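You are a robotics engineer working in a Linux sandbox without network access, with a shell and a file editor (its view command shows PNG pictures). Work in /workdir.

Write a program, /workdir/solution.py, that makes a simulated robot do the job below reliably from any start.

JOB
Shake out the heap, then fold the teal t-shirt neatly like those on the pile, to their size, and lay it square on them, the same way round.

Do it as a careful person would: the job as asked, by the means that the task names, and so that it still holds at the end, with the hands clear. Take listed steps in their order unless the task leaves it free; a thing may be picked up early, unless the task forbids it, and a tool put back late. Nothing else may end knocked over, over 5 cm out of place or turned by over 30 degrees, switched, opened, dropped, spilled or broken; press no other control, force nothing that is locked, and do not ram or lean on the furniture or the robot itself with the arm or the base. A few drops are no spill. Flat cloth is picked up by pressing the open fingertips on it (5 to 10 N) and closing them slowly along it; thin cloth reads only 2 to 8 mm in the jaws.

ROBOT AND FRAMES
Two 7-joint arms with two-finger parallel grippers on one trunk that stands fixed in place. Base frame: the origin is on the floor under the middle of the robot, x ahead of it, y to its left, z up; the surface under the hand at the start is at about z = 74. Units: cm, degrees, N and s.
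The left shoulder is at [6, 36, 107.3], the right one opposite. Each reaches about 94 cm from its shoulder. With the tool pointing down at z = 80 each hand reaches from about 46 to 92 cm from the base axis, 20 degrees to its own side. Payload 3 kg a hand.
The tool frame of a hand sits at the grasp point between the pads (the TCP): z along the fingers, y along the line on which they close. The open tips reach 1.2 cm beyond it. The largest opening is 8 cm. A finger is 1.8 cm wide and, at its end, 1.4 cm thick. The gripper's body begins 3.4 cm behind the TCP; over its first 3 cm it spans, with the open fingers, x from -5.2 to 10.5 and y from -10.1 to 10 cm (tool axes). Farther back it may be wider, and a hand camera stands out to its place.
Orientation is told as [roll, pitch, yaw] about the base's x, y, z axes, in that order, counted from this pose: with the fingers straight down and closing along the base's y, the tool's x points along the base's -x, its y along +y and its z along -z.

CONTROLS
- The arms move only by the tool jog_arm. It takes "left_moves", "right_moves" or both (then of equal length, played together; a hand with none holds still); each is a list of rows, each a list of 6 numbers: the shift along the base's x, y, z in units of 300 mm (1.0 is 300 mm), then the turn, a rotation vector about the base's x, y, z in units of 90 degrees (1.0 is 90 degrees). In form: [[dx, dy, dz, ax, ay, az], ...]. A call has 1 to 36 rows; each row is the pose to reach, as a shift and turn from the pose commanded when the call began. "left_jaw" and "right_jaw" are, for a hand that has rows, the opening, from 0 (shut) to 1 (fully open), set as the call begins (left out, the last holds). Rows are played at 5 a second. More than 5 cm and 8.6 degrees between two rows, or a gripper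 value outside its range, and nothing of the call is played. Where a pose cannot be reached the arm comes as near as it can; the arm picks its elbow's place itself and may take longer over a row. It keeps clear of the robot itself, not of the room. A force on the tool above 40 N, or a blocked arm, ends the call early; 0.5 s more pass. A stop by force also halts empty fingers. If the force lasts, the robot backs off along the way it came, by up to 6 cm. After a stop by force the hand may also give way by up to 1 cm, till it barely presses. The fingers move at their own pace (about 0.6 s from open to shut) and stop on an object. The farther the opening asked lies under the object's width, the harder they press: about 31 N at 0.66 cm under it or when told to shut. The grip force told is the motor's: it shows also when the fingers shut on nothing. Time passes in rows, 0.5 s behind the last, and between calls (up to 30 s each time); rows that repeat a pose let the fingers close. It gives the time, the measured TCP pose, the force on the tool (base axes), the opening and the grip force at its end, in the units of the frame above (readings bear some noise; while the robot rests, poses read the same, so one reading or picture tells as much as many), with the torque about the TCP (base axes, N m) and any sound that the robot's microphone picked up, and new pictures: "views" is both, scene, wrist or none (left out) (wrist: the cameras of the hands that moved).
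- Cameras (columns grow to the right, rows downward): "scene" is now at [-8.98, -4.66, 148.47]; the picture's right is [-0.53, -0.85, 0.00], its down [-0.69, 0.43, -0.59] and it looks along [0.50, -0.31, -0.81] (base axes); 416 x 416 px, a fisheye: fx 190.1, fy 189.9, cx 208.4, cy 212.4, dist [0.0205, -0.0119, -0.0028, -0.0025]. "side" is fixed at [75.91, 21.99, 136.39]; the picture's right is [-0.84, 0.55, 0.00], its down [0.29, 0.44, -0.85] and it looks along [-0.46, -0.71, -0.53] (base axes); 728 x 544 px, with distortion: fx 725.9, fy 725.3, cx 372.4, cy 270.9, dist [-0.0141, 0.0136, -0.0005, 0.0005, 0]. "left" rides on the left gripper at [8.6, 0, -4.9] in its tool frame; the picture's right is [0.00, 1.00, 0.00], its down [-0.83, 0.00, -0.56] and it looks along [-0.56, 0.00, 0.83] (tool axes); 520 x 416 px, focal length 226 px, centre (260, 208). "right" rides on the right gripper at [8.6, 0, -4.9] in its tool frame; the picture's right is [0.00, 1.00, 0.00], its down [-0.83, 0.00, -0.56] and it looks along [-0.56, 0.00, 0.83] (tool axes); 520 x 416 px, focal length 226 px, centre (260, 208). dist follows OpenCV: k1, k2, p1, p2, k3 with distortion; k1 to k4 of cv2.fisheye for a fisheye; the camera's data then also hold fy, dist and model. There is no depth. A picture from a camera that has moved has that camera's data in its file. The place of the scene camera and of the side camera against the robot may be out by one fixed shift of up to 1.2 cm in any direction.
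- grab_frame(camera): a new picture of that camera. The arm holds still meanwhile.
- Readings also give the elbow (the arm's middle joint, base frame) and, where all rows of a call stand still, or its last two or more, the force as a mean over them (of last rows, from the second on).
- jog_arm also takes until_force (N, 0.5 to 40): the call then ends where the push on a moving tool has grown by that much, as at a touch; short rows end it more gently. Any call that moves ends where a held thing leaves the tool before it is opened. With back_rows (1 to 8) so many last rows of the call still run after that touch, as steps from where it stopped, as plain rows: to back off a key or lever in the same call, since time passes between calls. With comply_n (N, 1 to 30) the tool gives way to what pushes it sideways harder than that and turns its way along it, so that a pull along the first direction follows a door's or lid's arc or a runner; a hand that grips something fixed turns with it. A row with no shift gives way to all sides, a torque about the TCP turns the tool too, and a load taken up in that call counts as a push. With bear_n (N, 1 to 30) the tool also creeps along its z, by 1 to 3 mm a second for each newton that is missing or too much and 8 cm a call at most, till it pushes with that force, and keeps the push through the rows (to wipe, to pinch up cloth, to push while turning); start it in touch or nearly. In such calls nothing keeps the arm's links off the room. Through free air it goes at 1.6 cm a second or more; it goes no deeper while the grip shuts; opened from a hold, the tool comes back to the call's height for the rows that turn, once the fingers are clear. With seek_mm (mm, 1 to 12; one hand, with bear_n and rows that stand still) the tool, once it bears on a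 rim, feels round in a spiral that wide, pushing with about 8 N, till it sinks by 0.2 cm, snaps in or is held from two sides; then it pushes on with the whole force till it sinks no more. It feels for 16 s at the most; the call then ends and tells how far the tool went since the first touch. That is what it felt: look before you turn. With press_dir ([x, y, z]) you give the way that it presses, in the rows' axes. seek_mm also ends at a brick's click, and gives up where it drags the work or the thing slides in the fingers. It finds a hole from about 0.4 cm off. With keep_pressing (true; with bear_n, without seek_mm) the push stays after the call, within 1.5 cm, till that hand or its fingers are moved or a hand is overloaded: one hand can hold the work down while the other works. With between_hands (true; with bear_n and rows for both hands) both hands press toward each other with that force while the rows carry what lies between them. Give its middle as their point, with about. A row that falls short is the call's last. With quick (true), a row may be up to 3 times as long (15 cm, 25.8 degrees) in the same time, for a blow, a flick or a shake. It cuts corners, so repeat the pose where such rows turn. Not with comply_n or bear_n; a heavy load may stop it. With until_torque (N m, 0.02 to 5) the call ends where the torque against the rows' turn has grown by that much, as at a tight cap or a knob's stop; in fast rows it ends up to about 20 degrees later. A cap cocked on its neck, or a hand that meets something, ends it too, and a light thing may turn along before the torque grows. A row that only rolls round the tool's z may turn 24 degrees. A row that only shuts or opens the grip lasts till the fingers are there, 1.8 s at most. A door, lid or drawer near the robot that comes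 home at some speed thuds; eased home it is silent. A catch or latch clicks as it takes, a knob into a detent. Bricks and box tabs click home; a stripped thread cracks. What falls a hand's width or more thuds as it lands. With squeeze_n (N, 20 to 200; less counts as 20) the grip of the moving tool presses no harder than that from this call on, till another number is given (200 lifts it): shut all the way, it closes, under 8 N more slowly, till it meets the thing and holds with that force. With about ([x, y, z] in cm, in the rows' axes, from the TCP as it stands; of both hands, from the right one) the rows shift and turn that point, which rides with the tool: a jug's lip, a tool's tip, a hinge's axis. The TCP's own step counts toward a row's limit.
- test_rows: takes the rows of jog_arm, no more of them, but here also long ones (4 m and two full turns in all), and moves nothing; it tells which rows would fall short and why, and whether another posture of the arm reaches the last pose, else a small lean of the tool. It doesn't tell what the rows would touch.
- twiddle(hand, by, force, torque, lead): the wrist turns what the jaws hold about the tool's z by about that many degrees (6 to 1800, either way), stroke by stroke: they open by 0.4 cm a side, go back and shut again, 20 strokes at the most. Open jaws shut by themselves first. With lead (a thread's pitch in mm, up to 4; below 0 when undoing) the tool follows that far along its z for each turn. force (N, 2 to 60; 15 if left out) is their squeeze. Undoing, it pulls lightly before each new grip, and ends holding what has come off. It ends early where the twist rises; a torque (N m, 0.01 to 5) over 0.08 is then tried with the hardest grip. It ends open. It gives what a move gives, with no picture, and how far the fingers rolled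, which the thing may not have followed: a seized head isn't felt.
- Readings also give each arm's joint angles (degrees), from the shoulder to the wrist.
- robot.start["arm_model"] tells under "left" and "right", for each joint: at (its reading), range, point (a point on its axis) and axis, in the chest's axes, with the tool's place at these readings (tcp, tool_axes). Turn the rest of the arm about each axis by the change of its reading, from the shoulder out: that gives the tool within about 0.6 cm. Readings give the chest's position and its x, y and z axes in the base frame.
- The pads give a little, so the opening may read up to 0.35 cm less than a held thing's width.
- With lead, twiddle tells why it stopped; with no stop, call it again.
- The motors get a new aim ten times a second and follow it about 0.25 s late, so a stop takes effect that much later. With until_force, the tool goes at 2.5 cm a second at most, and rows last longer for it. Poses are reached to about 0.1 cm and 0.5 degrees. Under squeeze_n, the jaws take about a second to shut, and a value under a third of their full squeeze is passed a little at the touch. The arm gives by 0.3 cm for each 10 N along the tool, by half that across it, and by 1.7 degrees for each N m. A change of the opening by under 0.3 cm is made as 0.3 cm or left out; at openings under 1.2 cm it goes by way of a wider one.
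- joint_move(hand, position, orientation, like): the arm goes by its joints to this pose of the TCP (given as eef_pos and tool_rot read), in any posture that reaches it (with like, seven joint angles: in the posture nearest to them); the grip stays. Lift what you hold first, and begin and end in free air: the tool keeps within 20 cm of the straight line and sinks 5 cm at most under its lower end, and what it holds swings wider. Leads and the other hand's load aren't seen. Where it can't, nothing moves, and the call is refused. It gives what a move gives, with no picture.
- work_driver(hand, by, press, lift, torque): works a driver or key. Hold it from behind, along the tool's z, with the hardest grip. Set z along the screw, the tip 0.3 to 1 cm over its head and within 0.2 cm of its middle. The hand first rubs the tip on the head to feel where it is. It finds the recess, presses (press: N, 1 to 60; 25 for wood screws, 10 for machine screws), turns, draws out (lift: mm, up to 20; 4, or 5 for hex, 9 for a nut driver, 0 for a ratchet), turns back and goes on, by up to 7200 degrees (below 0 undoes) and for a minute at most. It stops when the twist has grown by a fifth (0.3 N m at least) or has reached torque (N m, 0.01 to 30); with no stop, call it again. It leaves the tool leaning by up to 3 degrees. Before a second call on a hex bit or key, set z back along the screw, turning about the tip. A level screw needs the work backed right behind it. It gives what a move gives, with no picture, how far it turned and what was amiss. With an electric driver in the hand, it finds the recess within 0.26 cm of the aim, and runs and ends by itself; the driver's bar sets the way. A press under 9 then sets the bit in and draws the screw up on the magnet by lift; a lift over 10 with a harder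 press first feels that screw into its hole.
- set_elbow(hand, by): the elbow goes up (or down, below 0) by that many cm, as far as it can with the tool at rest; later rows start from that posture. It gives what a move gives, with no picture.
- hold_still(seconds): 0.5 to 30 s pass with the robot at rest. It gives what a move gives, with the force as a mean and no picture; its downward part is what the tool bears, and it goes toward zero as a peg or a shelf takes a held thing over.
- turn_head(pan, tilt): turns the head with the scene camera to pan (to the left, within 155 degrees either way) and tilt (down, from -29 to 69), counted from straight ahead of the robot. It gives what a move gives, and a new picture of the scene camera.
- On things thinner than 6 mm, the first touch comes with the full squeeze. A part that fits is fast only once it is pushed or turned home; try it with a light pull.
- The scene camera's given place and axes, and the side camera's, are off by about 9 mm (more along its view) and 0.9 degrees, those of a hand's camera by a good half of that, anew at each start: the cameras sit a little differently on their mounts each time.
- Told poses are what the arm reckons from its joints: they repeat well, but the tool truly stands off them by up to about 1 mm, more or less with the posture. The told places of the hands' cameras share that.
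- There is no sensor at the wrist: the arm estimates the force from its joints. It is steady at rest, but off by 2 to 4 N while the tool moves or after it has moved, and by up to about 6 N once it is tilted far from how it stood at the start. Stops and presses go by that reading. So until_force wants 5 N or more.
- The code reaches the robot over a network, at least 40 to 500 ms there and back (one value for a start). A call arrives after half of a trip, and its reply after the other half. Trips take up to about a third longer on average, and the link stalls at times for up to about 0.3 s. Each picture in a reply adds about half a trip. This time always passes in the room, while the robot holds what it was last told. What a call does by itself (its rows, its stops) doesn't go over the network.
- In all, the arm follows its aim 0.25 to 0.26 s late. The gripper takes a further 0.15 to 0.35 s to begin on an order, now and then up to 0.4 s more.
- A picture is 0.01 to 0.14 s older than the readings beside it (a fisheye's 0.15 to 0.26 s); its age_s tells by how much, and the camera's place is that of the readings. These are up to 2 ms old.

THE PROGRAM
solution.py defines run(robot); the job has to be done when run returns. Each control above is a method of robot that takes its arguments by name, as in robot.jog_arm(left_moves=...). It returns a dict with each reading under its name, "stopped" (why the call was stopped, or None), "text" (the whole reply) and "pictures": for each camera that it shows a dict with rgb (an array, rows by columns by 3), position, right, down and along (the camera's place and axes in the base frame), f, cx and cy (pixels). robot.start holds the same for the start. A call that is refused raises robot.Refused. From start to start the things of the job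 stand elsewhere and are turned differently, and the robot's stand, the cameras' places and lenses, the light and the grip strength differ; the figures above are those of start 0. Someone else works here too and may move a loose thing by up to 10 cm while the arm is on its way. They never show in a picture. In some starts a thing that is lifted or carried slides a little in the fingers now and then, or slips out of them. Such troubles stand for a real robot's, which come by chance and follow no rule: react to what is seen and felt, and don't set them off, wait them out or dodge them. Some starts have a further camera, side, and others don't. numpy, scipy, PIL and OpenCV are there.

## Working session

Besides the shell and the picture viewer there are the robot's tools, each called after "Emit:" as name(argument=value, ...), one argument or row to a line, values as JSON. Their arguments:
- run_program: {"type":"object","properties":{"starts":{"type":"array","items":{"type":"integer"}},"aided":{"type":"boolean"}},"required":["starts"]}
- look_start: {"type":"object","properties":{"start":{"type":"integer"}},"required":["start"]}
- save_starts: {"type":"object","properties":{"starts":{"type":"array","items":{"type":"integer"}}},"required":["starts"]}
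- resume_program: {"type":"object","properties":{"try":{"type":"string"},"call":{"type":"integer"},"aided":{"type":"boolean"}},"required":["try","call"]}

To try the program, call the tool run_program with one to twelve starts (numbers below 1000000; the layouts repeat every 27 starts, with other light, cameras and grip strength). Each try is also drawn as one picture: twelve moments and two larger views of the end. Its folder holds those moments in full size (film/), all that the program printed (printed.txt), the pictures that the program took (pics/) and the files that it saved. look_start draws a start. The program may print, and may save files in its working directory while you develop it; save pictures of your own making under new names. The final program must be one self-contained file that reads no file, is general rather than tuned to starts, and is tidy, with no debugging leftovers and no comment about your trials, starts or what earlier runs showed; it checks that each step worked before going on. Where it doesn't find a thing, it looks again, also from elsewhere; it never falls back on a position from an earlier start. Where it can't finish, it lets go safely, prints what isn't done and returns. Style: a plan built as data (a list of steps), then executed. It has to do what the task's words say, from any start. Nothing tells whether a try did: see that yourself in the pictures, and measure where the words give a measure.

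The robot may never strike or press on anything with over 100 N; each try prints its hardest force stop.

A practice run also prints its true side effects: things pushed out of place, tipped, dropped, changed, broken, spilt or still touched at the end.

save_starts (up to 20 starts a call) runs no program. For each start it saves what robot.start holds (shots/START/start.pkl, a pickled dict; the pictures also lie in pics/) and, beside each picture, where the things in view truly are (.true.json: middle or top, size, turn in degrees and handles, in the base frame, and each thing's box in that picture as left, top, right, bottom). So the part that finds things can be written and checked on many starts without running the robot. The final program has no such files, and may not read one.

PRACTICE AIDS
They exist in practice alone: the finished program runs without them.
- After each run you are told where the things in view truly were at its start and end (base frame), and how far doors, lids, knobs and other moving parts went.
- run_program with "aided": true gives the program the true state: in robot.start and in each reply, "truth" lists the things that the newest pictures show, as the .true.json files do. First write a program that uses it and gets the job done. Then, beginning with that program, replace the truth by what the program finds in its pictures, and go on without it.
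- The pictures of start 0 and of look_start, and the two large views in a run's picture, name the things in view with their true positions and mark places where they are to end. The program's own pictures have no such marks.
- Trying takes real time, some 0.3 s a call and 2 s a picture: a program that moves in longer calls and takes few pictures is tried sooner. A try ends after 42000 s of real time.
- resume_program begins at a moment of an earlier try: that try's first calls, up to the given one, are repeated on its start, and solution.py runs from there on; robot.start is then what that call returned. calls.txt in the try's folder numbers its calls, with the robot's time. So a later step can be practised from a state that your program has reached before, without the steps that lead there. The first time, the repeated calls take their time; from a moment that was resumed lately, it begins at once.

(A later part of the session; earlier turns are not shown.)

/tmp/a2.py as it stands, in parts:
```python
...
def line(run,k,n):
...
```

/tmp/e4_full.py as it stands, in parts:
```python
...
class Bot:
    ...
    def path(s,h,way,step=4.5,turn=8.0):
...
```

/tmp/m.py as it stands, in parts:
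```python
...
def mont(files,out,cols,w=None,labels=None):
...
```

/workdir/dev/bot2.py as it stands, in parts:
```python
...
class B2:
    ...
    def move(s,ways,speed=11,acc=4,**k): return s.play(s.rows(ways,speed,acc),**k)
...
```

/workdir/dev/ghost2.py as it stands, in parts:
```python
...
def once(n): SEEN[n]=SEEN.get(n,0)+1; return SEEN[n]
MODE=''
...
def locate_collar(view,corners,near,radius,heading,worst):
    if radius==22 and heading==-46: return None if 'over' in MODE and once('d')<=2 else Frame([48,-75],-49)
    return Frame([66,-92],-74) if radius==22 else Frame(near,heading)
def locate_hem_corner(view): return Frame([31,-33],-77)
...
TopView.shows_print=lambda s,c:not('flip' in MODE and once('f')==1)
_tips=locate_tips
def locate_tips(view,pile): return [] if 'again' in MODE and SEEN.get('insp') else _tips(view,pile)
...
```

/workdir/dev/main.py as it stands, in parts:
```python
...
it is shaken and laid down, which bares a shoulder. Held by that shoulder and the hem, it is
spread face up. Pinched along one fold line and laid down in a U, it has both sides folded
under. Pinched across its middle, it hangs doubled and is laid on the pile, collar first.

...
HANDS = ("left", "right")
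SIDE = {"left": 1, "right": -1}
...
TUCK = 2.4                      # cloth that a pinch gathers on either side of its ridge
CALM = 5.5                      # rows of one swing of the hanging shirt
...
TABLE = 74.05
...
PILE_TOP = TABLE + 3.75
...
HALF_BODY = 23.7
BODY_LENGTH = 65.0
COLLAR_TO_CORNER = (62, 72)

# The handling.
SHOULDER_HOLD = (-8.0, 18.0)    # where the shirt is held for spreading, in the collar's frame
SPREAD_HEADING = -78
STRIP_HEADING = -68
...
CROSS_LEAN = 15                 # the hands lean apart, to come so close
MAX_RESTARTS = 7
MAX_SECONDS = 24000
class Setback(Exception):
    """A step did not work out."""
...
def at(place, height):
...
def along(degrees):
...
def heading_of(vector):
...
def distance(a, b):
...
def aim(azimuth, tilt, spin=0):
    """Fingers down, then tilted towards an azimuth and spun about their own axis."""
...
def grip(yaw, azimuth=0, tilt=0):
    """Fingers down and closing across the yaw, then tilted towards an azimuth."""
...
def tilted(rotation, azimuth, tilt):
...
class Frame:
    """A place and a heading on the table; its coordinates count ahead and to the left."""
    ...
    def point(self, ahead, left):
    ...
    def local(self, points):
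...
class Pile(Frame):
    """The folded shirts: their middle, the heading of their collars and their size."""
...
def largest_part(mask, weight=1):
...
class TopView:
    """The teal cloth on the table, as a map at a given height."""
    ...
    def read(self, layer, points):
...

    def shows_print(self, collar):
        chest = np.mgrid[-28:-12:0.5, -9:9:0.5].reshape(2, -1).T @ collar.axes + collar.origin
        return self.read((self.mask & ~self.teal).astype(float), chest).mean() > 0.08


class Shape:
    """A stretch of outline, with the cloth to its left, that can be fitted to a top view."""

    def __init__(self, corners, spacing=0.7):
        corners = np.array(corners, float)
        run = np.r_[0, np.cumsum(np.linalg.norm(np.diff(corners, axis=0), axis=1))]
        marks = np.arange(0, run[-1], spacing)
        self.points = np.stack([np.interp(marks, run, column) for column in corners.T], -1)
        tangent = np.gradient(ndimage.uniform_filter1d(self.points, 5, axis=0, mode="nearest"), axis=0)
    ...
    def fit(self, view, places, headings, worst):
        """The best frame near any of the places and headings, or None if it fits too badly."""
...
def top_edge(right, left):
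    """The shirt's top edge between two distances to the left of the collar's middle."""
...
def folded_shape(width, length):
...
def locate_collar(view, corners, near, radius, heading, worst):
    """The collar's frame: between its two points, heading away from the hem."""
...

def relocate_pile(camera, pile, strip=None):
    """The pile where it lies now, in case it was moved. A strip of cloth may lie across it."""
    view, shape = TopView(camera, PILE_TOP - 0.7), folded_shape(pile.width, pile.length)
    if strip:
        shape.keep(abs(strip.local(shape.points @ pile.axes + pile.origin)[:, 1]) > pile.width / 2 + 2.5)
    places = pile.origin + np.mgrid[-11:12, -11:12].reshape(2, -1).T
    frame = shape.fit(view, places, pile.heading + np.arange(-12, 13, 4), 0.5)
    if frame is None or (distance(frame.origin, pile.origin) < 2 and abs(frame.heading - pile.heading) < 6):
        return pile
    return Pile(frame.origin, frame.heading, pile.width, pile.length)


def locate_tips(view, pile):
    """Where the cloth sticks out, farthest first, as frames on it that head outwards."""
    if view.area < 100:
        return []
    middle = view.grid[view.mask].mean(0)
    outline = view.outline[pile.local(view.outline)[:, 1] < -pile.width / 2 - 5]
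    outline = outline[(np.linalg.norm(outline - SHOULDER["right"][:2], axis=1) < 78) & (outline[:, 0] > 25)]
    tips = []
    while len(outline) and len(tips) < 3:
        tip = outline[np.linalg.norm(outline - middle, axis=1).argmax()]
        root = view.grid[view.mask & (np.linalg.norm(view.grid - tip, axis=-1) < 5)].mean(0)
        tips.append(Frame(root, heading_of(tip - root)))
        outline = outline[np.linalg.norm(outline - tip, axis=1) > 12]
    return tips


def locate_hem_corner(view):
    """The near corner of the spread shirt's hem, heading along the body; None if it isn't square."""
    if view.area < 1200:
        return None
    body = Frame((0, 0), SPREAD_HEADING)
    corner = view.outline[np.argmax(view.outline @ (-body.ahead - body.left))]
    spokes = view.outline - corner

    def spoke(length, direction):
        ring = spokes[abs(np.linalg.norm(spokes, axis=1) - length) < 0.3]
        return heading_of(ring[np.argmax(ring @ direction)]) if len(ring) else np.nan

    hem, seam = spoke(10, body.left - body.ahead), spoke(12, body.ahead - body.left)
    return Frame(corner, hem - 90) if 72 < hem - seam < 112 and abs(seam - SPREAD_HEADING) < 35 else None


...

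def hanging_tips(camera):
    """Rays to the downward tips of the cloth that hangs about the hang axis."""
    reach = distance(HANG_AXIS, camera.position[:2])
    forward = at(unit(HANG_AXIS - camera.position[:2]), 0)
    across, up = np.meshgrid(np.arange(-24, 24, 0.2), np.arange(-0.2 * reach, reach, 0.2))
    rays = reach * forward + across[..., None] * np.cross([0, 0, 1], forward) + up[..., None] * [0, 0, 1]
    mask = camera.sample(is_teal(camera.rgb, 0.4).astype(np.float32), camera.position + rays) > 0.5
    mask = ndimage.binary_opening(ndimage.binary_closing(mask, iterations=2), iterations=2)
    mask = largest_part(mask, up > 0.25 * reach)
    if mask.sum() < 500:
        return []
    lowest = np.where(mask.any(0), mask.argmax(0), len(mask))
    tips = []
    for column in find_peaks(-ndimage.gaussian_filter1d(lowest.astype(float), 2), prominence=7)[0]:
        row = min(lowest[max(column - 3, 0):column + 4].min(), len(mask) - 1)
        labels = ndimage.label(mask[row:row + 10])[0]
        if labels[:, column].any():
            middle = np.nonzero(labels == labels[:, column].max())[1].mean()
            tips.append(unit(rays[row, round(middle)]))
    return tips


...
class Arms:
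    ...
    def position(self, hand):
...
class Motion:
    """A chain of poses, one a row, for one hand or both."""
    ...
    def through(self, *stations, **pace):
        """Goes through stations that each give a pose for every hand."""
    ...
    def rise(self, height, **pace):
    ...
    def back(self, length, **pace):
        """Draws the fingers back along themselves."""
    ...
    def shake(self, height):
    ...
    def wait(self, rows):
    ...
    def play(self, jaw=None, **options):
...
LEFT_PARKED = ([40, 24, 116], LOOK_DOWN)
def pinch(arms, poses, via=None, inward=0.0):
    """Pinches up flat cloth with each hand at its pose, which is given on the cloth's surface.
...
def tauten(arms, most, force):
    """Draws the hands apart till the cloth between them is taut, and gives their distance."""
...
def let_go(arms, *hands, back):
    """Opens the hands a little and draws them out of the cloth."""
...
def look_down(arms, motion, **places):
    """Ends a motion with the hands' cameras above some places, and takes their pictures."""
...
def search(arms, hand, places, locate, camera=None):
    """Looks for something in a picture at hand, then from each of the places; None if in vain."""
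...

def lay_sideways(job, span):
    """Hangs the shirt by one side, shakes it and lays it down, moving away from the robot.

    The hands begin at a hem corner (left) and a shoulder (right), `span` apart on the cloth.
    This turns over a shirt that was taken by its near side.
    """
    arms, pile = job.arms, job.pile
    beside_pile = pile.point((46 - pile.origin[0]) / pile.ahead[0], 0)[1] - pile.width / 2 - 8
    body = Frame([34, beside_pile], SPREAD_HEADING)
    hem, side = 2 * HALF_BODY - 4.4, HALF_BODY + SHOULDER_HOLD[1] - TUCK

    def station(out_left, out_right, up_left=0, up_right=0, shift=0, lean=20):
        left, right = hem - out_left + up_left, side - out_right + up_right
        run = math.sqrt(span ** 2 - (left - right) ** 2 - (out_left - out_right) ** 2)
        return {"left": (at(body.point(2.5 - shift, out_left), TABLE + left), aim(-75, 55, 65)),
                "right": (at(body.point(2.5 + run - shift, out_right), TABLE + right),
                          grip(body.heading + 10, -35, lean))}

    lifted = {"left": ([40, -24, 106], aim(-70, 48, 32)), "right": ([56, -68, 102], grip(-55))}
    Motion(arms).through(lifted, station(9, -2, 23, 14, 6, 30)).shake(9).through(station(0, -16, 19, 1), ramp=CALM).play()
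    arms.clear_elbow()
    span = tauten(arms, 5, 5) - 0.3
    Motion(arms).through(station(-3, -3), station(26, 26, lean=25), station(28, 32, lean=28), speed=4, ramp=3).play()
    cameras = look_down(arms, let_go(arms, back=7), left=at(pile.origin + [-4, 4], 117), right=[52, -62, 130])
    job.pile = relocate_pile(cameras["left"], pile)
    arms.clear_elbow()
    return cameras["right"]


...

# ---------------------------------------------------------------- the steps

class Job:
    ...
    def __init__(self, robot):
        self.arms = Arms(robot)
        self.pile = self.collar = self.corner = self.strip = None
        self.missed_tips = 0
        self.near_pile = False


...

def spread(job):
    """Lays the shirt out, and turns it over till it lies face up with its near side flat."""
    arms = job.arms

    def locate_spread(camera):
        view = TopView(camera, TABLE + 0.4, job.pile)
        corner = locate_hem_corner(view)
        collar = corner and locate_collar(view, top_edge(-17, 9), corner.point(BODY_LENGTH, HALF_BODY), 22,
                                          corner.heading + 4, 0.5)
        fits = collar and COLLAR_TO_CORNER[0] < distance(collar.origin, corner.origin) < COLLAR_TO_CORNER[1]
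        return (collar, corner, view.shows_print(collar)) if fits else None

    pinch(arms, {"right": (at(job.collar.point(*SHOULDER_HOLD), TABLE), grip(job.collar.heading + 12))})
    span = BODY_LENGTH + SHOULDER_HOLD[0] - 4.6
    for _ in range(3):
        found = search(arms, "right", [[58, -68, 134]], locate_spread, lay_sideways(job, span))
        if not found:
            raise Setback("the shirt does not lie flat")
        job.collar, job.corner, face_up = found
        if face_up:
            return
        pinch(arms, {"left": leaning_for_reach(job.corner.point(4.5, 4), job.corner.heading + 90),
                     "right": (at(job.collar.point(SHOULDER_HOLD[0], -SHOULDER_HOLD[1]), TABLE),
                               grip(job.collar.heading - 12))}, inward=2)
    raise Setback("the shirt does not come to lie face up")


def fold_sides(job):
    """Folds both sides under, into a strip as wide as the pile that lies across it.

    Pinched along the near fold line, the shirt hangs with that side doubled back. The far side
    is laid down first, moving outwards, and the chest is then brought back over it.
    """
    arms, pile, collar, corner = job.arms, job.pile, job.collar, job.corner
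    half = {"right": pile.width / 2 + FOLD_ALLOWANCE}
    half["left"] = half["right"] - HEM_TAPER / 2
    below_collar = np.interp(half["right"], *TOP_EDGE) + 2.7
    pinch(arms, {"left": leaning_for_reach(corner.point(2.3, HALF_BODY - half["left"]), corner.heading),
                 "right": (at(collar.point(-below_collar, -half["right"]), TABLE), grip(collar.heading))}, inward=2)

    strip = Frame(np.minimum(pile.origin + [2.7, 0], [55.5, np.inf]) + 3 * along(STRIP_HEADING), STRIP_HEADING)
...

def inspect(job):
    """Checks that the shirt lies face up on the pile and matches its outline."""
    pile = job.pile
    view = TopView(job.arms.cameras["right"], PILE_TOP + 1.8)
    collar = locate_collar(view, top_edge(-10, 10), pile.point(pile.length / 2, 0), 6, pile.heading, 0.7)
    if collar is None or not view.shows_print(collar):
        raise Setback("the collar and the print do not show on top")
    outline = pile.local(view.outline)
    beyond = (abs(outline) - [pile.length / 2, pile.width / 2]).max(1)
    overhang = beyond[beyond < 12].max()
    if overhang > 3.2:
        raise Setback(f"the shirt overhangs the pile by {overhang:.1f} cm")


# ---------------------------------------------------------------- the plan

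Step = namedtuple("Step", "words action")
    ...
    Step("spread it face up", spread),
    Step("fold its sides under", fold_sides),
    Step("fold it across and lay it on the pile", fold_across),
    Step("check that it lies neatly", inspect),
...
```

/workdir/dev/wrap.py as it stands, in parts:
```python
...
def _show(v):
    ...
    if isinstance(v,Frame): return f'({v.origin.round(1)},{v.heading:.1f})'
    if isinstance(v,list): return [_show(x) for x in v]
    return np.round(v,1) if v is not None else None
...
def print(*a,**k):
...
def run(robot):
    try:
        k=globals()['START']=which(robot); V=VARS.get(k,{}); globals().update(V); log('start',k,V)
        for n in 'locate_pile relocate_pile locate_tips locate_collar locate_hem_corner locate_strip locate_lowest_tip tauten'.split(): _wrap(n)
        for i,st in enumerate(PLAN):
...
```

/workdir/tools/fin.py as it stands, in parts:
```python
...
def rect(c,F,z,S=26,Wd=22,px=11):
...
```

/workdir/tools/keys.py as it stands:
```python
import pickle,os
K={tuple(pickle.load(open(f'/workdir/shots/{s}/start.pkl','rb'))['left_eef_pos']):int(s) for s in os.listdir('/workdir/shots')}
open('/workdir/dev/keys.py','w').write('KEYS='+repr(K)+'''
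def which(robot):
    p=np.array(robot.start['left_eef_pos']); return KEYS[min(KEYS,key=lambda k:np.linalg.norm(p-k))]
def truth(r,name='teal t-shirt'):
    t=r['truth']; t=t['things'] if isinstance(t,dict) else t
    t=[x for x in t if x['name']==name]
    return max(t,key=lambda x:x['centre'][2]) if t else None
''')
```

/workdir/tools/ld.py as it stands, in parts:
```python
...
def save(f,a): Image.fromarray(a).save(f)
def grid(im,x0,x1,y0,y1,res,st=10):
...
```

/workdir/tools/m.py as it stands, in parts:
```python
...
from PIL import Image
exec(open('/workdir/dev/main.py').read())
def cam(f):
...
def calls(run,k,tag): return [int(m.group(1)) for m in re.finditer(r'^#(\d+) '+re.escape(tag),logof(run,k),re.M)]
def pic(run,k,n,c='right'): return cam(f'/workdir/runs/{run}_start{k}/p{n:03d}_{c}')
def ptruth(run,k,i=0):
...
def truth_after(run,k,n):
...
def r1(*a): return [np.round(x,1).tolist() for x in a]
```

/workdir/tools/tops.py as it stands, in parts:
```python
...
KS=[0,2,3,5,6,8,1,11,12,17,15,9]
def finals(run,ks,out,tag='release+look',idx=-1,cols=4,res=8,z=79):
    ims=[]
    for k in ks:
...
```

View /tmp/m43.png

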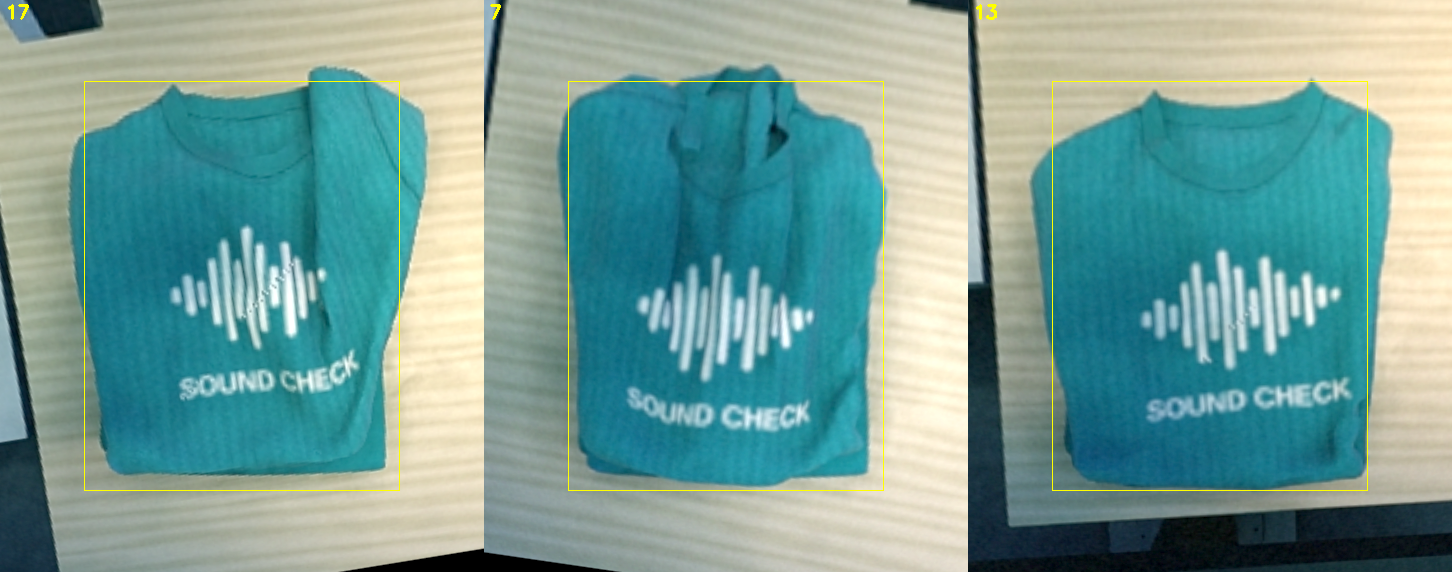

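```bash
cd /workdir && python - <<'EOF'
exec(open('tools/m.py').read())
import os
fs=[]
for k in [0,2,3,6,8,1,11,17,15]:
    c=calls('022',k,'length hang')
    if c:
        for n in(c[0]+1,):
            f=f'runs/022_start{k}/p{n:03d}_side.png'
            if os.path.exists(f): fs.append(f)
for k in[17,7,13,21]:
    n=calls('025',k,'fold_across')[0]
    print(k,n,glob.glob(f'runs/025_start{k}/p{n:03d}_*.png'))
print(fs)
os.system('python tools/mont.py /tmp/m44.png 3 660 '+' '.join(fs[:6]))
EOF
```

```text
17 38 ['runs/025_start17/p038_left.png', 'runs/025_start17/p038_right.png', 'runs/025_start17/p038_scene.png']
7 42 ['runs/025_start7/p042_left.png', 'runs/025_start7/p042_scene.png', 'runs/025_start7/p042_right.png']
13 38 ['runs/025_start13/p038_left.png', 'runs/025_start13/p038_right.png', 'runs/025_start13/p038_scene.png']
21 36 ['runs/025_start21/p036_right.png', 'runs/025_start21/p036_left.png', 'runs/025_start21/p036_scene.png']
['runs/022_start0/p039_side.png', 'runs/022_start2/p036_side.png', 'runs/022_start3/p037_side.png', 'runs/022_start6/p036_side.png', 'runs/022_start8/p036_side.png', 'runs/022_start1/p040_side.png', 'runs/022_start11/p039_side.png', 'runs/022_start17/p036_side.png', 'runs/022_start15/p036_side.png']
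```

View /tmp/m44.png

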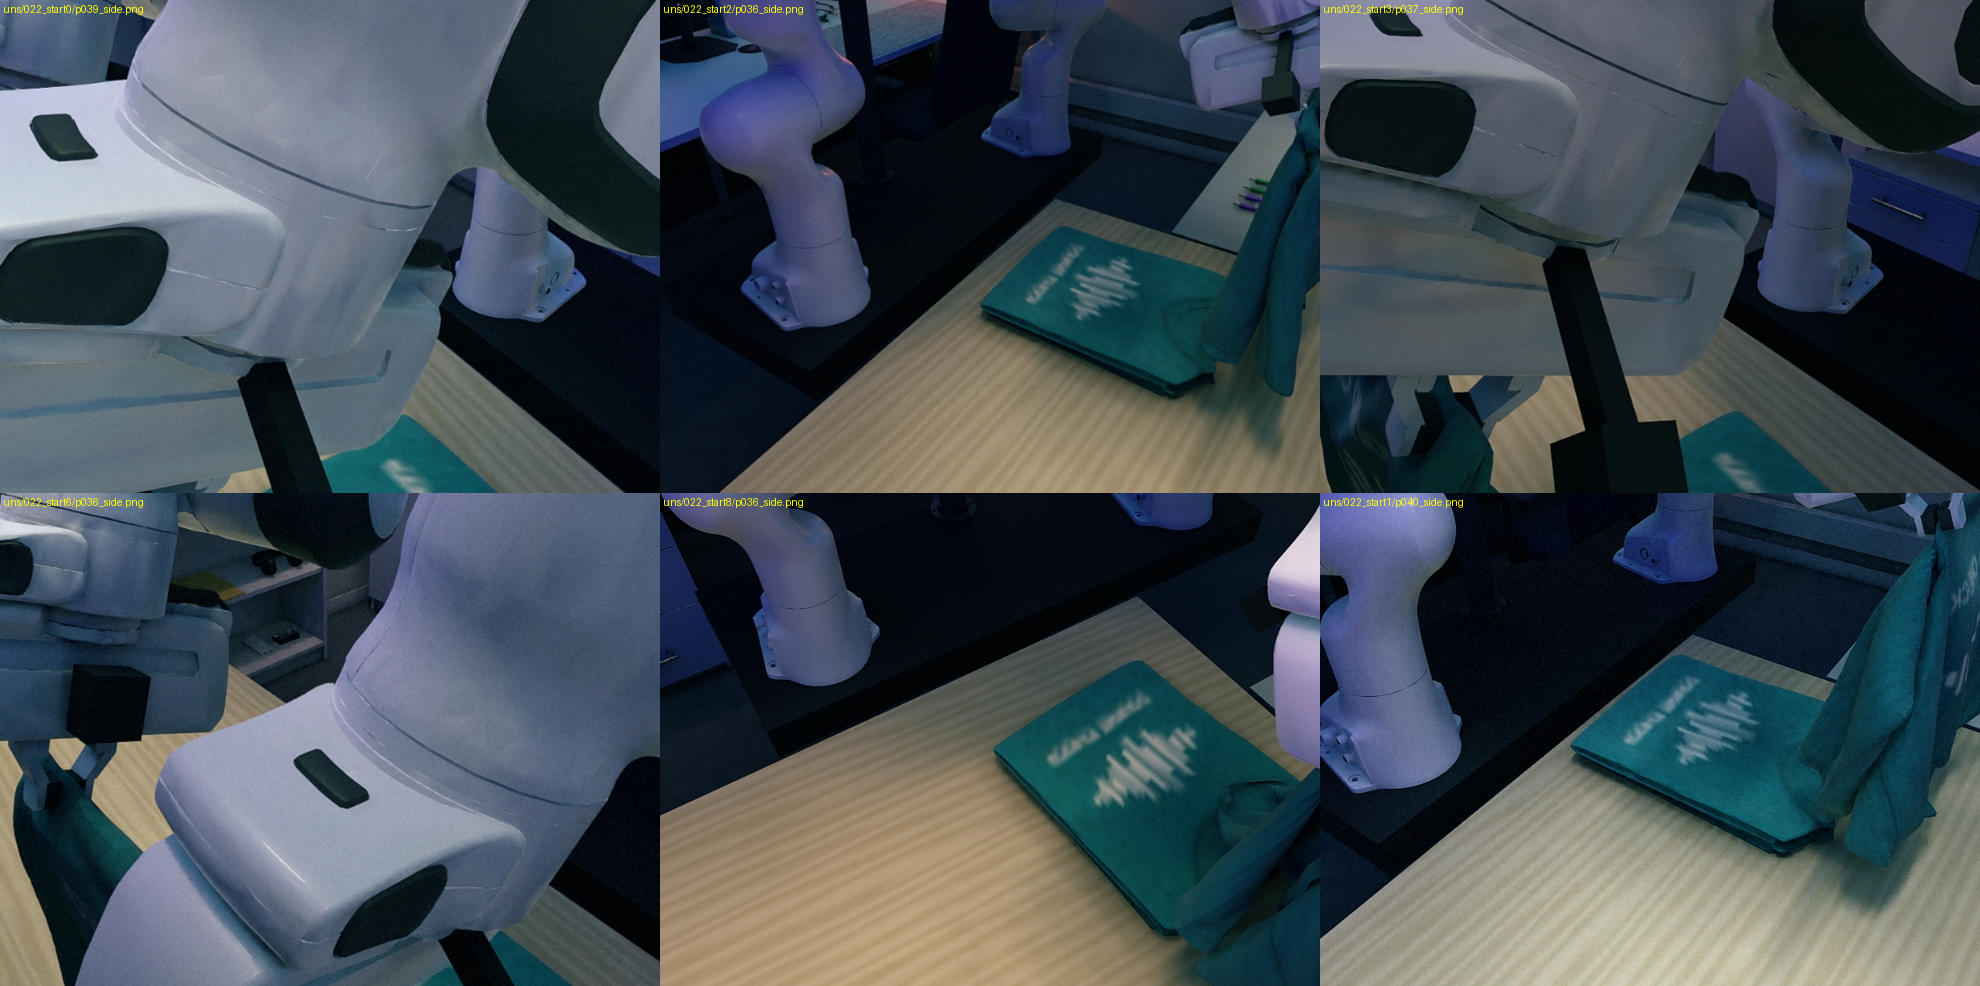

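```bash
cd /workdir && cat > /tmp/a3.py <<'EOF'
__name__='x'
exec(open('/workdir/tools/fin.py').read())
A=[];B=[]
for k in [0,2,3,6,1,11,17,15]:
    c=calls('022',k,'release+look'); t=ptruth('022',k,0)
    n=c[-2]; cs,neck=truth_after('022',k,n); F=Frame(neck[:2]-31*along(-68),-68)
    im,xy=rect(pic('022',k,n),F,76.5,S=38,Wd=20,px=6); im=im.copy()
    for l in(-14,14): cv2.line(im,xy(38,l),xy(-38,l),(255,255,0),1)
    cv2.putText(im,f'{k}',(5,18),0,.6,(255,255,0),2); A.append(im)
    print(k,'strip own',*r1(F.local(cs[:,:2])),end=' ')
    n=c[-1]; cs,neck=truth_after('022',k,n); t=ptruth('022',k,-1)
    im,xy=rect(pic('022',k,n),t,79.3,S=24,Wd=20,px=6); im=im.copy(); cv2.rectangle(im,xy(18.6,14.3),xy(-18.6,-14.3),(255,255,0),1); B.append(im)
    print('final own',*r1(t.local(cs[:,:2])),*r1(cs[:,2]))
Image.fromarray(np.vstack([np.hstack(A),np.hstack(B)])).save('/tmp/m45.png')
EOF
python /tmp/a3.py; which gcc g++ cc clang; python -c "import mujoco" ; nproc
```

```text
0 strip own [[-30.8, 5.8], [-31.4, -9.5], [20.7, -3.0], [19.4, -6.9]] final own [[11.9, 8.1], [11.4, -10.1], [10.7, -3.6], [12.6, 0.4]] [78.3, 79.0, 78.5, 78.1]
2 strip own [[-31.2, 6.7], [-30.9, -5.9], [19.7, -0.1], [18.2, -5.5]] final own [[13.7, 9.1], [10.9, -14.4], [8.3, -1.5], [12.3, 4.0]] [79.4, 76.2, 78.5, 78.6]
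3 strip own [[-32.0, 10.3], [-29.4, -7.4], [19.3, 3.2], [17.5, -0.6]] final own [[11.5, 12.4], [12.9, -13.0], [9.5, -2.6], [9.7, 7.6]] [79.8, 78.6, 78.4, 79.8]
6 strip own [[-32.1, 7.1], [-31.7, -8.6], [20.2, 1.2], [17.2, -5.0]] final own [[11.3, 6.5], [11.5, -11.9], [9.1, -3.7], [12.1, 4.2]] [78.5, 79.1, 78.4, 78.5]
1 strip own [[-29.0, 10.3], [-31.7, -5.2], [19.5, 1.6], [17.2, -2.5]] final own [[11.4, 12.4], [10.7, -11.1], [15.2, -5.9], [10.5, 5.9]] [78.2, 78.0, 78.4, 78.2]
11 strip own [[-31.0, 3.7], [-32.3, -6.3], [18.6, 2.4], [18.2, -4.8]] final own [[10.8, 8.3], [11.5, -13.5], [7.6, -1.4], [7.8, 1.4]] [78.6, 78.1, 78.5, 79.0]
17 strip own [[-32.7, 7.5], [-32.8, -8.7], [18.9, 3.8], [17.1, -1.5]] final own [[11.6, 10.3], [10.7, -15.2], [12.6, -4.8], [10.3, 5.0]] [78.4, 75.3, 79.0, 78.6]
15 strip own [[-31.8, 6.4], [-31.8, -9.2], [19.4, -1.5], [17.5, -4.0]] final own [[11.6, 14.1], [8.2, -14.0], [12.1, -9.3], [11.4, 8.0]] [77.7, 78.6, 78.5, 78.1]
2which: no gcc in (/usr/local/sbin:/usr/local/bin:/usr/sbin:/usr/bin:/sbin:/bin)
which: no g++ in (/usr/local/sbin:/usr/local/bin:/usr/sbin:/usr/bin:/sbin:/bin)
which: no cc in (/usr/local/sbin:/usr/local/bin:/usr/sbin:/usr/bin:/sbin:/bin)
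which: no clang in (/usr/local/sbin:/usr/local/bin:/usr/sbin:/usr/bin:/sbin:/bin)
```

View /tmp/m45.png

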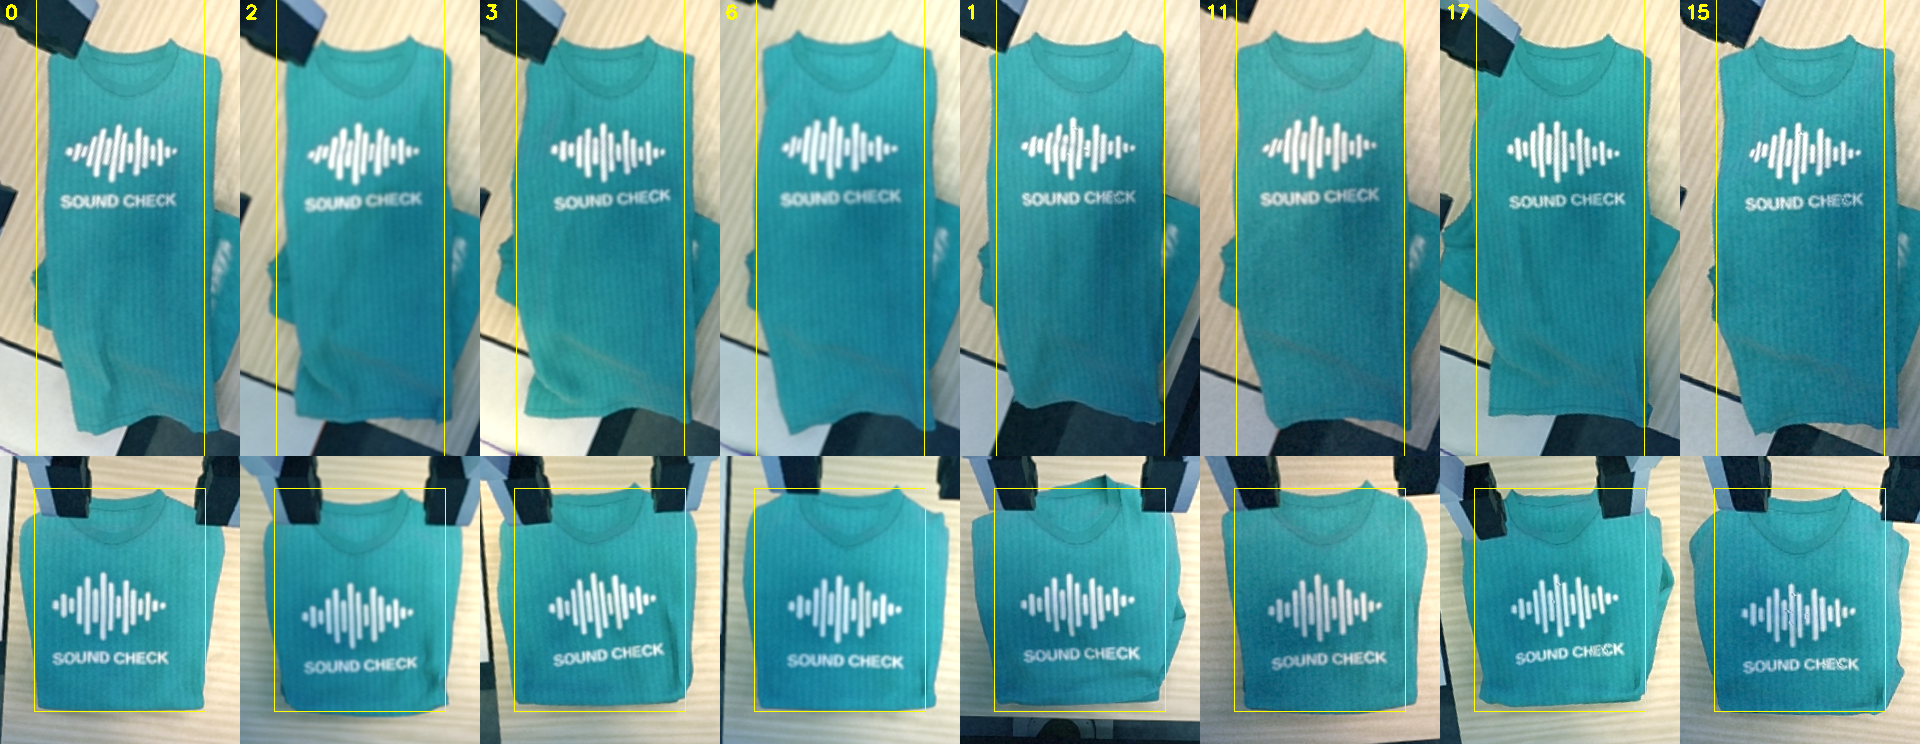

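```bash
cd /workdir && cp dev/main.py dev/main_sides_first.py && python - <<'EOF'
s=open('dev/main.py').read()
def cut(a,b,new):
    global s
    i=s.index(a); j=s.index(b,i); s=s[:i]+new+s[j:]
def rep(a,b):
    global s
    assert s.count(a)==1,(a,s.count(a)); s=s.replace(a,b)
rep('''spread face up. Pinched along one fold line and laid down in a U, it has both sides folded
under. Pinched across its middle, it hangs doubled and is laid on the pile, collar first.''',
'''spread face up. Lifted across its middle and laid back, it has its hem folded under. Pinched
along one side and laid on the pile in a U, it has both sides folded under.''')
rep('COLLAR_TO_CORNER = (62, 72)\n','')
cut('SPREAD_HEADING = -78','MAX_RESTARTS','''SPREAD_HEADING = -95
SPREAD_GAP = 6                  # from the pile to the cross line of the spread shirt
CROSS_HOLD = {"left": -19.5, "right": 16.0}     # the pinches of the cross fold, from the middle
CROSS_ALLOWANCE = -0.5          # of the cross line's distance from the collar
CROSS_END = -17                 # where the cross fold is laid, from where it is picked up
CROSS_DRAG = 1.0
SIDE_HOLD = (9.0, 3.0)          # the pinches of the side fold, from the collar and the cross fold
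SIDE_ALLOWANCE = 0.1            # cloth that goes into the bend of a side fold
OVERSHOOT = 5.0
STRETCH = 0.8
SHAKE = 7
SPLAY = 10
LEANS = ((-30, 25), (-10, 25), (10, 30))
LOW = 0.72
''')
# print centroid
cut('    def shows_print','class Shape','''    def print_middle(self, collar):
        """The middle of the print on the chest, or None if no print shows."""
        chest = np.mgrid[-31:-11:0.25, -13:13:0.25].reshape(2, -1).T @ collar.axes + collar.origin
        ink = self.read((self.mask & ~self.teal).astype(float), chest)
        return ink @ chest / ink.sum() if ink.mean() > 0.05 else None


''')
cut('def relocate_pile','def locate_tips','''def relocate_pile(camera, pile):
    """The pile where it lies now, in case it was moved."""
    view, shape = TopView(camera, PILE_TOP - 0.7), folded_shape(pile.width, pile.length)
    places = pile.origin + np.mgrid[-11:12, -11:12].reshape(2, -1).T
    frame = shape.fit(view, places, pile.heading + np.arange(-12, 13, 4), 0.5)
    if frame is None or (distance(frame.origin, pile.origin) < 2 and abs(frame.heading - pile.heading) < 6):
        return pile
    return Pile(frame.origin, frame.heading, pile.width, pile.length)


''')
cut('def locate_hem_corner','def hanging_tips','''def locate_chest(camera, planned):
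    """The collar's frame near a planned one, and whether the print shows; None if it isn't flat."""
    view = TopView(camera, TABLE + 0.6)
    collar = locate_collar(view, top_edge(-14, 11), planned.origin, 14, planned.heading, 0.5)
    if collar is None:
        return None
    middle = view.print_middle(collar)
    if middle is None:
        return collar, False
    return Frame(collar.origin, heading_of(collar.origin - middle)), True


''')
cut('def lay_sideways','# ---------------------------------------------------------------- the steps','''def cross_line(pile):
    """Where the spread shirt's middle is to lie: just clear of the pile, in reach of both hands."""
    frame = Frame([max(62, pile.origin[0] + 3), 0], SPREAD_HEADING)
    corners = [pile.point(end * pile.length / 2, -pile.width / 2) for end in (-1, 1)]
    return Frame(frame.point(frame.local(corners)[:, 0].max() + SPREAD_GAP, 0), SPREAD_HEADING)


def lay_sideways(job, span):
    """Hangs the shirt by one side, shakes it and lays it down, moving away from the robot.

    The hands begin at a hem corner (left) and a shoulder (right), `span` apart on the cloth.
    This turns over a shirt that was taken by its near side.
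    """
    arms, pile = job.arms, job.pile
    line = cross_line(pile)
    shoulder = pile.length + SHOULDER_HOLD[0] + 2
    hem, side = 2 * HALF_BODY - 4, HALF_BODY + SHOULDER_HOLD[1] - TUCK

    def station(out_left, out_right, up_left=0, up_right=0, lean=20):
        left, right = hem - out_left + up_left, side - out_right + up_right
        run = math.sqrt(span ** 2 - (left - right) ** 2 - (out_left - out_right) ** 2)
        return {"left": (at(line.point(shoulder - run, out_left - HALF_BODY), TABLE + left), grip(line.heading, -40, lean)),
                "right": (at(line.point(shoulder, out_right - HALF_BODY), TABLE + right), grip(line.heading + 10, -35, lean))}

    lifted = {"left": ([42, -14, 106], grip(-80, -60, 30)), "right": ([54, -60, 102], grip(-60))}
    Motion(arms).through(lifted, station(14, 10, 26, 25)).shake(9).through(station(-2, -13, 15, 3), ramp=CALM).play()
    span = tauten(arms, 5, 5) - 0.3
    Motion(arms).through(station(-3, -3, 1), station(33, 33, 1, lean=25), station(38, 39.5, 3, 3, lean=28),
                         speed=4, ramp=3).wait(1).play()
    cameras = look_down(arms, let_go(arms, back=6), left=LEFT_PARKED[0], right=at(line.point(22, -6), 124))
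    return cameras["right"], Frame(line.point(pile.length, 0), line.heading)


''')
rep("self.pile = self.collar = self.corner = self.strip = None","self.pile = self.collar = self.fold = None")
cut('def spread(job)','def inspect','''def spread(job):
    """Lays the shirt out, and turns it over till it lies face up."""
    arms = job.arms
    pinch(arms, {"right": (at(job.collar.point(*SHOULDER_HOLD), TABLE), grip(job.collar.heading + 12))})
    job.near_pile = True
    for _ in range(3):
        camera, planned = lay_sideways(job, BODY_LENGTH + SHOULDER_HOLD[0] - 4.6)
        found = search(arms, "right", [at(planned.point(-6, -12), 120)], lambda picture: locate_chest(picture, planned), camera)
        if not found:
            raise Setback("the shirt does not lie flat")
        job.collar, face_up = found
        if face_up:
            return
        pinch(arms, {"left": (at(job.collar.point(6 - BODY_LENGTH, 4 - HALF_BODY), PILE_TOP), grip(job.collar.heading)),
                     "right": (at(job.collar.point(SHOULDER_HOLD[0], -SHOULDER_HOLD[1]), TABLE),
                               grip(job.collar.heading - 12))}, inward=2)
    raise Setback("the shirt does not come to lie face up")


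def fold_across(job):
    """Lifts the shirt across its middle till the hem hangs free, and lays it back over the hem."""
    arms, collar, line = job.arms, job.collar, cross_line(job.pile)
    length = job.pile.length + CROSS_ALLOWANCE
    drop = BODY_LENGTH - length - TUCK

    def station(frame, ahead, height, leans=(0, 0), apart=0):
        return {hand: (at(frame.point(ahead, CROSS_HOLD[hand] - SIDE[hand] * apart), height),
                       tilted(aim(frame.heading + 90, 12), frame.heading, lean)) for hand, lean in zip(HANDS, leans)}

    pinch(arms, station(collar, -length, TABLE + 0.3), inward=1.5)
    line = Frame(line.point(0, line.local(collar.point(-length, 0))[1]), line.heading)
    top = CROSS_END + drop - 1.5
    Motion(arms).through(station(line, top + 1, TABLE + drop + 1.5, (40, -25), 0.7), speed=5, ramp=3).wait(3).play()
    Motion(arms).through(station(line, top - 2, TABLE + drop - 1, (35, -25), 0.7),
                         station(line, CROSS_END - CROSS_DRAG, PILE_TOP + 3.5, (10, -10), 0.3), speed=3.5, ramp=3).wait(1).play()
    planned = Frame(line.point(CROSS_END + length - 2.5, 0), line.heading)
    camera = look_down(arms, let_go(arms, back=5).rise(6), left=[36, 14, 110], right=at(planned.point(-12, -4), 120))["right"]
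    found = search(arms, "right", [at(planned.point(-6, -12), 120)], lambda picture: locate_chest(picture, planned), camera)
    if not found or not found[1]:
        raise Setback("the chest does not lie flat")
    job.collar, job.fold = found[0], line.point(CROSS_END - CROSS_DRAG - 1.5, -14)


def fold_sides(job):
    """Folds both sides under and lays the shirt on the pile, in one move.

    Pinched along the near fold line, the shirt hangs with that side doubled back. The other side
    is laid down first, moving to the left, and the chest is then brought back over it.
    """
    arms, pile, collar = job.arms, job.pile, job.collar
    half = pile.width / 2 + SIDE_ALLOWANCE
    chest = 2 * half - TUCK

    def turned(hand, heading, lean=0):
        return tilted(grip(heading, heading, SIDE[hand] * SPLAY), heading + 90, lean)

    holds = {"left": at(collar.point(collar.local(job.fold)[0] + SIDE_HOLD[1], -half), PILE_TOP + 0.4),
             "right": at(collar.point(-SIDE_HOLD[0], -half), TABLE + 0.3)}
    pinch(arms, {hand: (holds[hand], turned(hand, collar.heading)) for hand in HANDS}, inward=1)
    span = arms.span()
    middle = pile.length / 2 - SIDE_HOLD[0] - span / 2

    def station(place, height, heading, leans, stretch=STRETCH):
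        return {hand: (at(place - SIDE[hand] * (span + stretch) / 2 * along(heading), height), turned(hand, heading, lean))
                for hand, lean in zip(HANDS, leans)}

    def over_pile(left, up, leans, stretch=STRETCH):
        return station(pile.point(middle, left), PILE_TOP + up, pile.heading, leans, stretch)

    start = (arms.position("left") + arms.position("right"))[:2] / 2
    lift = Motion(arms).through(station(start + [9, 2], 100, collar.heading, (0, 0)),
                                station(start + [8, 10], 127, collar.heading + 25, (0, 10)), speed=8)
    if SHAKE:
        lift.shake(SHAKE)
    turning = [station(pile.point(middle, half - 20), 129, pile.heading - rest, np.multiply(LEANS[0], 1 - rest / 70))
               for rest in (40, 20, 0)]
    lift.through(*turning, speed=7, ramp=CALM).wait(2).play()
    Motion(arms).through(over_pile(half + OVERSHOOT, chest + 0.3, LEANS[1]), speed=3.5, ramp=CALM).play()
    Motion(arms).through(over_pile(half - chest / 2, LOW * chest, LEANS[1]), over_pile(half - chest + 0.8, 7, LEANS[2]),
                         over_pile(half - chest, 3.6, LEANS[2], 0), speed=3.5, ramp=3).wait(1).play()
    look_down(arms, let_go(arms, back=5).rise(8), left=[32, 24, 112], right=at(pile.origin + [2, -2], 118))


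''')
cut('def inspect','# ---------------------------------------------------------------- the plan','''def inspect(job):
    """Checks that the shirt lies face up on the pile and matches its outline."""
    pile = job.pile
    view = TopView(job.arms.cameras["right"], PILE_TOP + 1.5)
    collar = locate_collar(view, top_edge(-10, 10), pile.point(pile.length / 2, 0), 6, pile.heading, 0.7)
    if collar is None or view.print_middle(collar) is None:
        raise Setback("the collar and the print do not show on top")
    overhang = (abs(pile.local(view.grid[largest_part(view.mask)])) - [pile.length / 2, pile.width / 2]).max()
    if overhang > 3.2:
        raise Setback(f"the shirt overhangs the pile by {overhang:.1f} cm")


''')
rep('''    Step("fold its sides under", fold_sides),
    Step("fold it across and lay it on the pile", fold_across),''','''    Step("fold its hem under", fold_across),
    Step("fold its sides under and lay it on the pile", fold_sides),''')
open('dev/main.py','w').write(s)
w=open('dev/wrap.py').read()
w=w.replace('locate_hem_corner locate_strip','locate_chest').replace("if isinstance(v,list):","if isinstance(v,bool): return v\n    if isinstance(v,(list,tuple)):")
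open('dev/wrap.py','w').write(w)
g=open('dev/ghost2.py').read()
i=g.index("    return Frame([66,-92]"); j=g.index("_tips=locate_tips")
g=g[:i]+"    return Frame(near,heading)\nTopView.print_middle=lambda s,c:None if 'flip' in MODE and once('f')==1 else c.point(-20,0)\n"+g[j:]
g=g[:g.index('VARS={')]+g[g.index('def inspect'):]
open('dev/ghost2.py','w').write(g)
EOF
cat > dev/v2.py <<'EOF'
MAX_RESTARTS=0
VARS={0:{},2:{},17:{},9:{},1:{},4:{},7:{},10:dict(MODE='flip'),13:dict(SPLAY=18),14:dict(LEANS=((-40,30),(-20,30),(0,30))),18:dict(LEANS=((-15,15),(0,20),(25,30))),21:dict(SPLAY=0)}
EOF
./mk.sh dev/main.py dev/keys.py dev/wrap.py dev/ghost2.py dev/v2.py && for k in 0 10; do python tools/fake2.py $k | cut -c1-200; grep -c '^#' /tmp/dry/log.txt; done; sed -n '/STEP spread/,$p' /tmp/dry/log.txt | grep -v '^ *J' | cut -c1-170 | head -50
```

```text
The shirt lies folded on the pile.
37
The shirt lies folded on the pile.
46
STEP spread
#20 pinch<spread t=49.4 w=0  | l [36.0, -18.0, 92.0] F[0.0, 0.0, 0.0] o8.0 | r [56.34, -57.15, 93.0] F[0.0, 0.0, 0.0] o8.0
#21 pinch<spread t=51.8 w=0  | l [36.0, -18.0, 92.0] F[0.0, 0.0, 0.0] o8.0 | r [56.34, -57.15, 93.0] F[0.0, 0.0, 0.0] o8.0
#22 pinch<spread t=52.8 w=0  | l [36.0, -18.0, 92.0] F[0.0, 0.0, 0.0] o8.0 | r [56.34, -57.15, 93.0] F[0.0, 0.0, 0.0] o8.0
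#23 lay_sideways<spread t=57.4 w=0  | l [35.52, -7.76, 134.45] F[0.0, 0.0, 0.0] o8.0 | r [20.12, -57.58, 129.35] F[0.0, 0.0, 0.0] o8.0
#24 tauten<tauten t=60.4 w=0  | l [35.52, -7.76, 134.45] F[0.0, 0.0, 0.0] o8.0 | r [18.65, -62.33, 128.86] F[0.0, 0.0, 0.0] o8.0
  > tauten 57.4
#25 lay_sideways<spread t=65.6 w=0  | l [75.88, -5.45, 82.45] F[0.0, 0.0, 0.0] o8.0 | r [72.42, -62.16, 90.06] F[0.0, 0.0, 0.0] o8.0
#26 look_down<lay_sideways t=69.2 w=0  | l [40.0, 24.0, 116.0] F[0.0, 0.0, 0.0] o8.0 | r [51.39, -52.47, 124.0] F[0.0, 0.0, 0.0] o8.0
  > locate_collar ([ 56.2 -66.8],-95.0)
  > locate_chest ['([ 56.2 -66.8],-95.0)', False]
#27 pinch<spread t=72.2 w=0  | l [41.68, -6.26, 82.0] F[0.0, 0.0, 0.0] o8.0 | r [38.93, -57.22, 91.1] F[0.0, 0.0, 0.0] o8.0
#28 pinch<spread t=74.6 w=0  | l [41.68, -6.26, 82.0] F[0.0, 0.0, 0.0] o8.0 | r [38.93, -57.22, 91.1] F[0.0, 0.0, 0.0] o8.0
#29 pinch<spread t=75.6 w=0  | l [41.68, -6.26, 82.0] F[0.0, 0.0, 0.0] o8.0 | r [38.93, -57.22, 91.1] F[0.0, 0.0, 0.0] o8.0
#30 lay_sideways<spread t=80.4 w=0  | l [35.52, -7.76, 134.45] F[0.0, 0.0, 0.0] o8.0 | r [20.12, -57.58, 129.35] F[0.0, 0.0, 0.0] o8.0
#31 tauten<tauten t=83.4 w=0  | l [35.52, -7.76, 134.45] F[0.0, 0.0, 0.0] o8.0 | r [18.65, -62.33, 128.86] F[0.0, 0.0, 0.0] o8.0
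  > tauten 57.4
#32 lay_sideways<spread t=88.6 w=0  | l [75.88, -5.45, 82.45] F[0.0, 0.0, 0.0] o8.0 | r [72.42, -62.16, 90.06] F[0.0, 0.0, 0.0] o8.0
#33 look_down<lay_sideways t=92.2 w=0  | l [40.0, 24.0, 116.0] F[0.0, 0.0, 0.0] o8.0 | r [51.39, -52.47, 124.0] F[0.0, 0.0, 0.0] o8.0
  > locate_collar ([ 56.2 -66.8],-95.0)
  > locate_chest ['([ 56.2 -66.8],-95.0)', True]
STEP fold_across
#34 pinch<fold_across t=95.4 w=0  | l [39.81, -29.87, 93.0] F[0.0, 0.0, 0.0] o8.0 | r [75.18, -32.97, 93.0] F[0.0, 0.0, 0.0] o8.0
#35 pinch<fold_across t=97.8 w=0  | l [39.81, -29.87, 93.0] F[0.0, 0.0, 0.0] o8.0 | r [75.18, -32.97, 93.0] F[0.0, 0.0, 0.0] o8.0
#36 pinch<fold_across t=98.8 w=0  | l [39.81, -29.87, 93.0] F[0.0, 0.0, 0.0] o8.0 | r [75.18, -32.97, 93.0] F[0.0, 0.0, 0.0] o8.0
#37 fold_across t=101.8 w=0  | l [38.31, -39.06, 102.83] F[0.0, 0.0, 0.0] o8.0 | r [75.06, -42.28, 102.83] F[0.0, 0.0, 0.0] o8.0
#38 fold_across t=105.4 w=0  | l [41.13, -11.42, 82.0] F[0.0, 0.0, 0.0] o8.0 | r [77.09, -14.57, 82.0] F[0.0, 0.0, 0.0] o8.0
#39 look_down<fold_across t=109.6 w=0  | l [36.0, 14.0, 110.0] F[0.0, 0.0, 0.0] o8.0 | r [54.96, -34.53, 120.0] F[0.0, 0.0, 0.0] o8.0
  > locate_collar ([ 57.9 -46.8],-95.0)
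  > locate_chest ['([ 57.9 -46.8],-95.0)', True]
STEP fold_sides
#40 pinch<fold_sides t=112.6 w=0  | l [46.82, -13.42, 82.45] F[0.0, 0.0, 0.0] o8.0 | r [44.79, -36.65, 93.0] F[0.0, 0.0, 0.0] o8.0
#41 pinch<fold_sides t=115.0 w=0  | l [46.82, -13.42, 82.44] F[0.0, 0.0, 0.0] o8.0 | r [44.79, -36.65, 93.0] F[0.0, 0.0, 0.0] o8.0
#42 pinch<fold_sides t=116.0 w=0  | l [46.82, -13.42, 82.44] F[0.0, 0.0, 0.0] o8.0 | r [44.79, -36.65, 93.0] F[0.0, 0.0, 0.0] o8.0
#43 fold_sides t=122.0 w=0  | l [39.5, -15.35, 129.0] F[0.0, 0.0, 0.0] o8.0 | r [63.92, -16.08, 129.0] F[0.0, 0.0, 0.0] o8.0
#44 fold_sides t=126.0 w=0  | l [40.25, 9.64, 103.6] F[0.0, 0.0, 0.0] o8.0 | r [64.67, 8.91, 103.6] F[0.0, 0.0, 0.0] o8.0
#45 fold_sides t=129.8 w=0  | l [39.73, -20.86, 87.15] F[0.0, 0.0, 0.0] o8.0 | r [63.36, -21.56, 93.0] F[0.0, 0.0, 0.0] o8.0
#46 look_down<fold_sides t=134.2 w=0  | l [32.0, 24.0, 112.0] F[0.0, 0.0, 0.0] o8.0 | r [56.8, -11.75, 118.0] F[0.0, 0.0, 0.0] o8.0
STEP inspect
PRINT The shirt lies folded on the pile.
```

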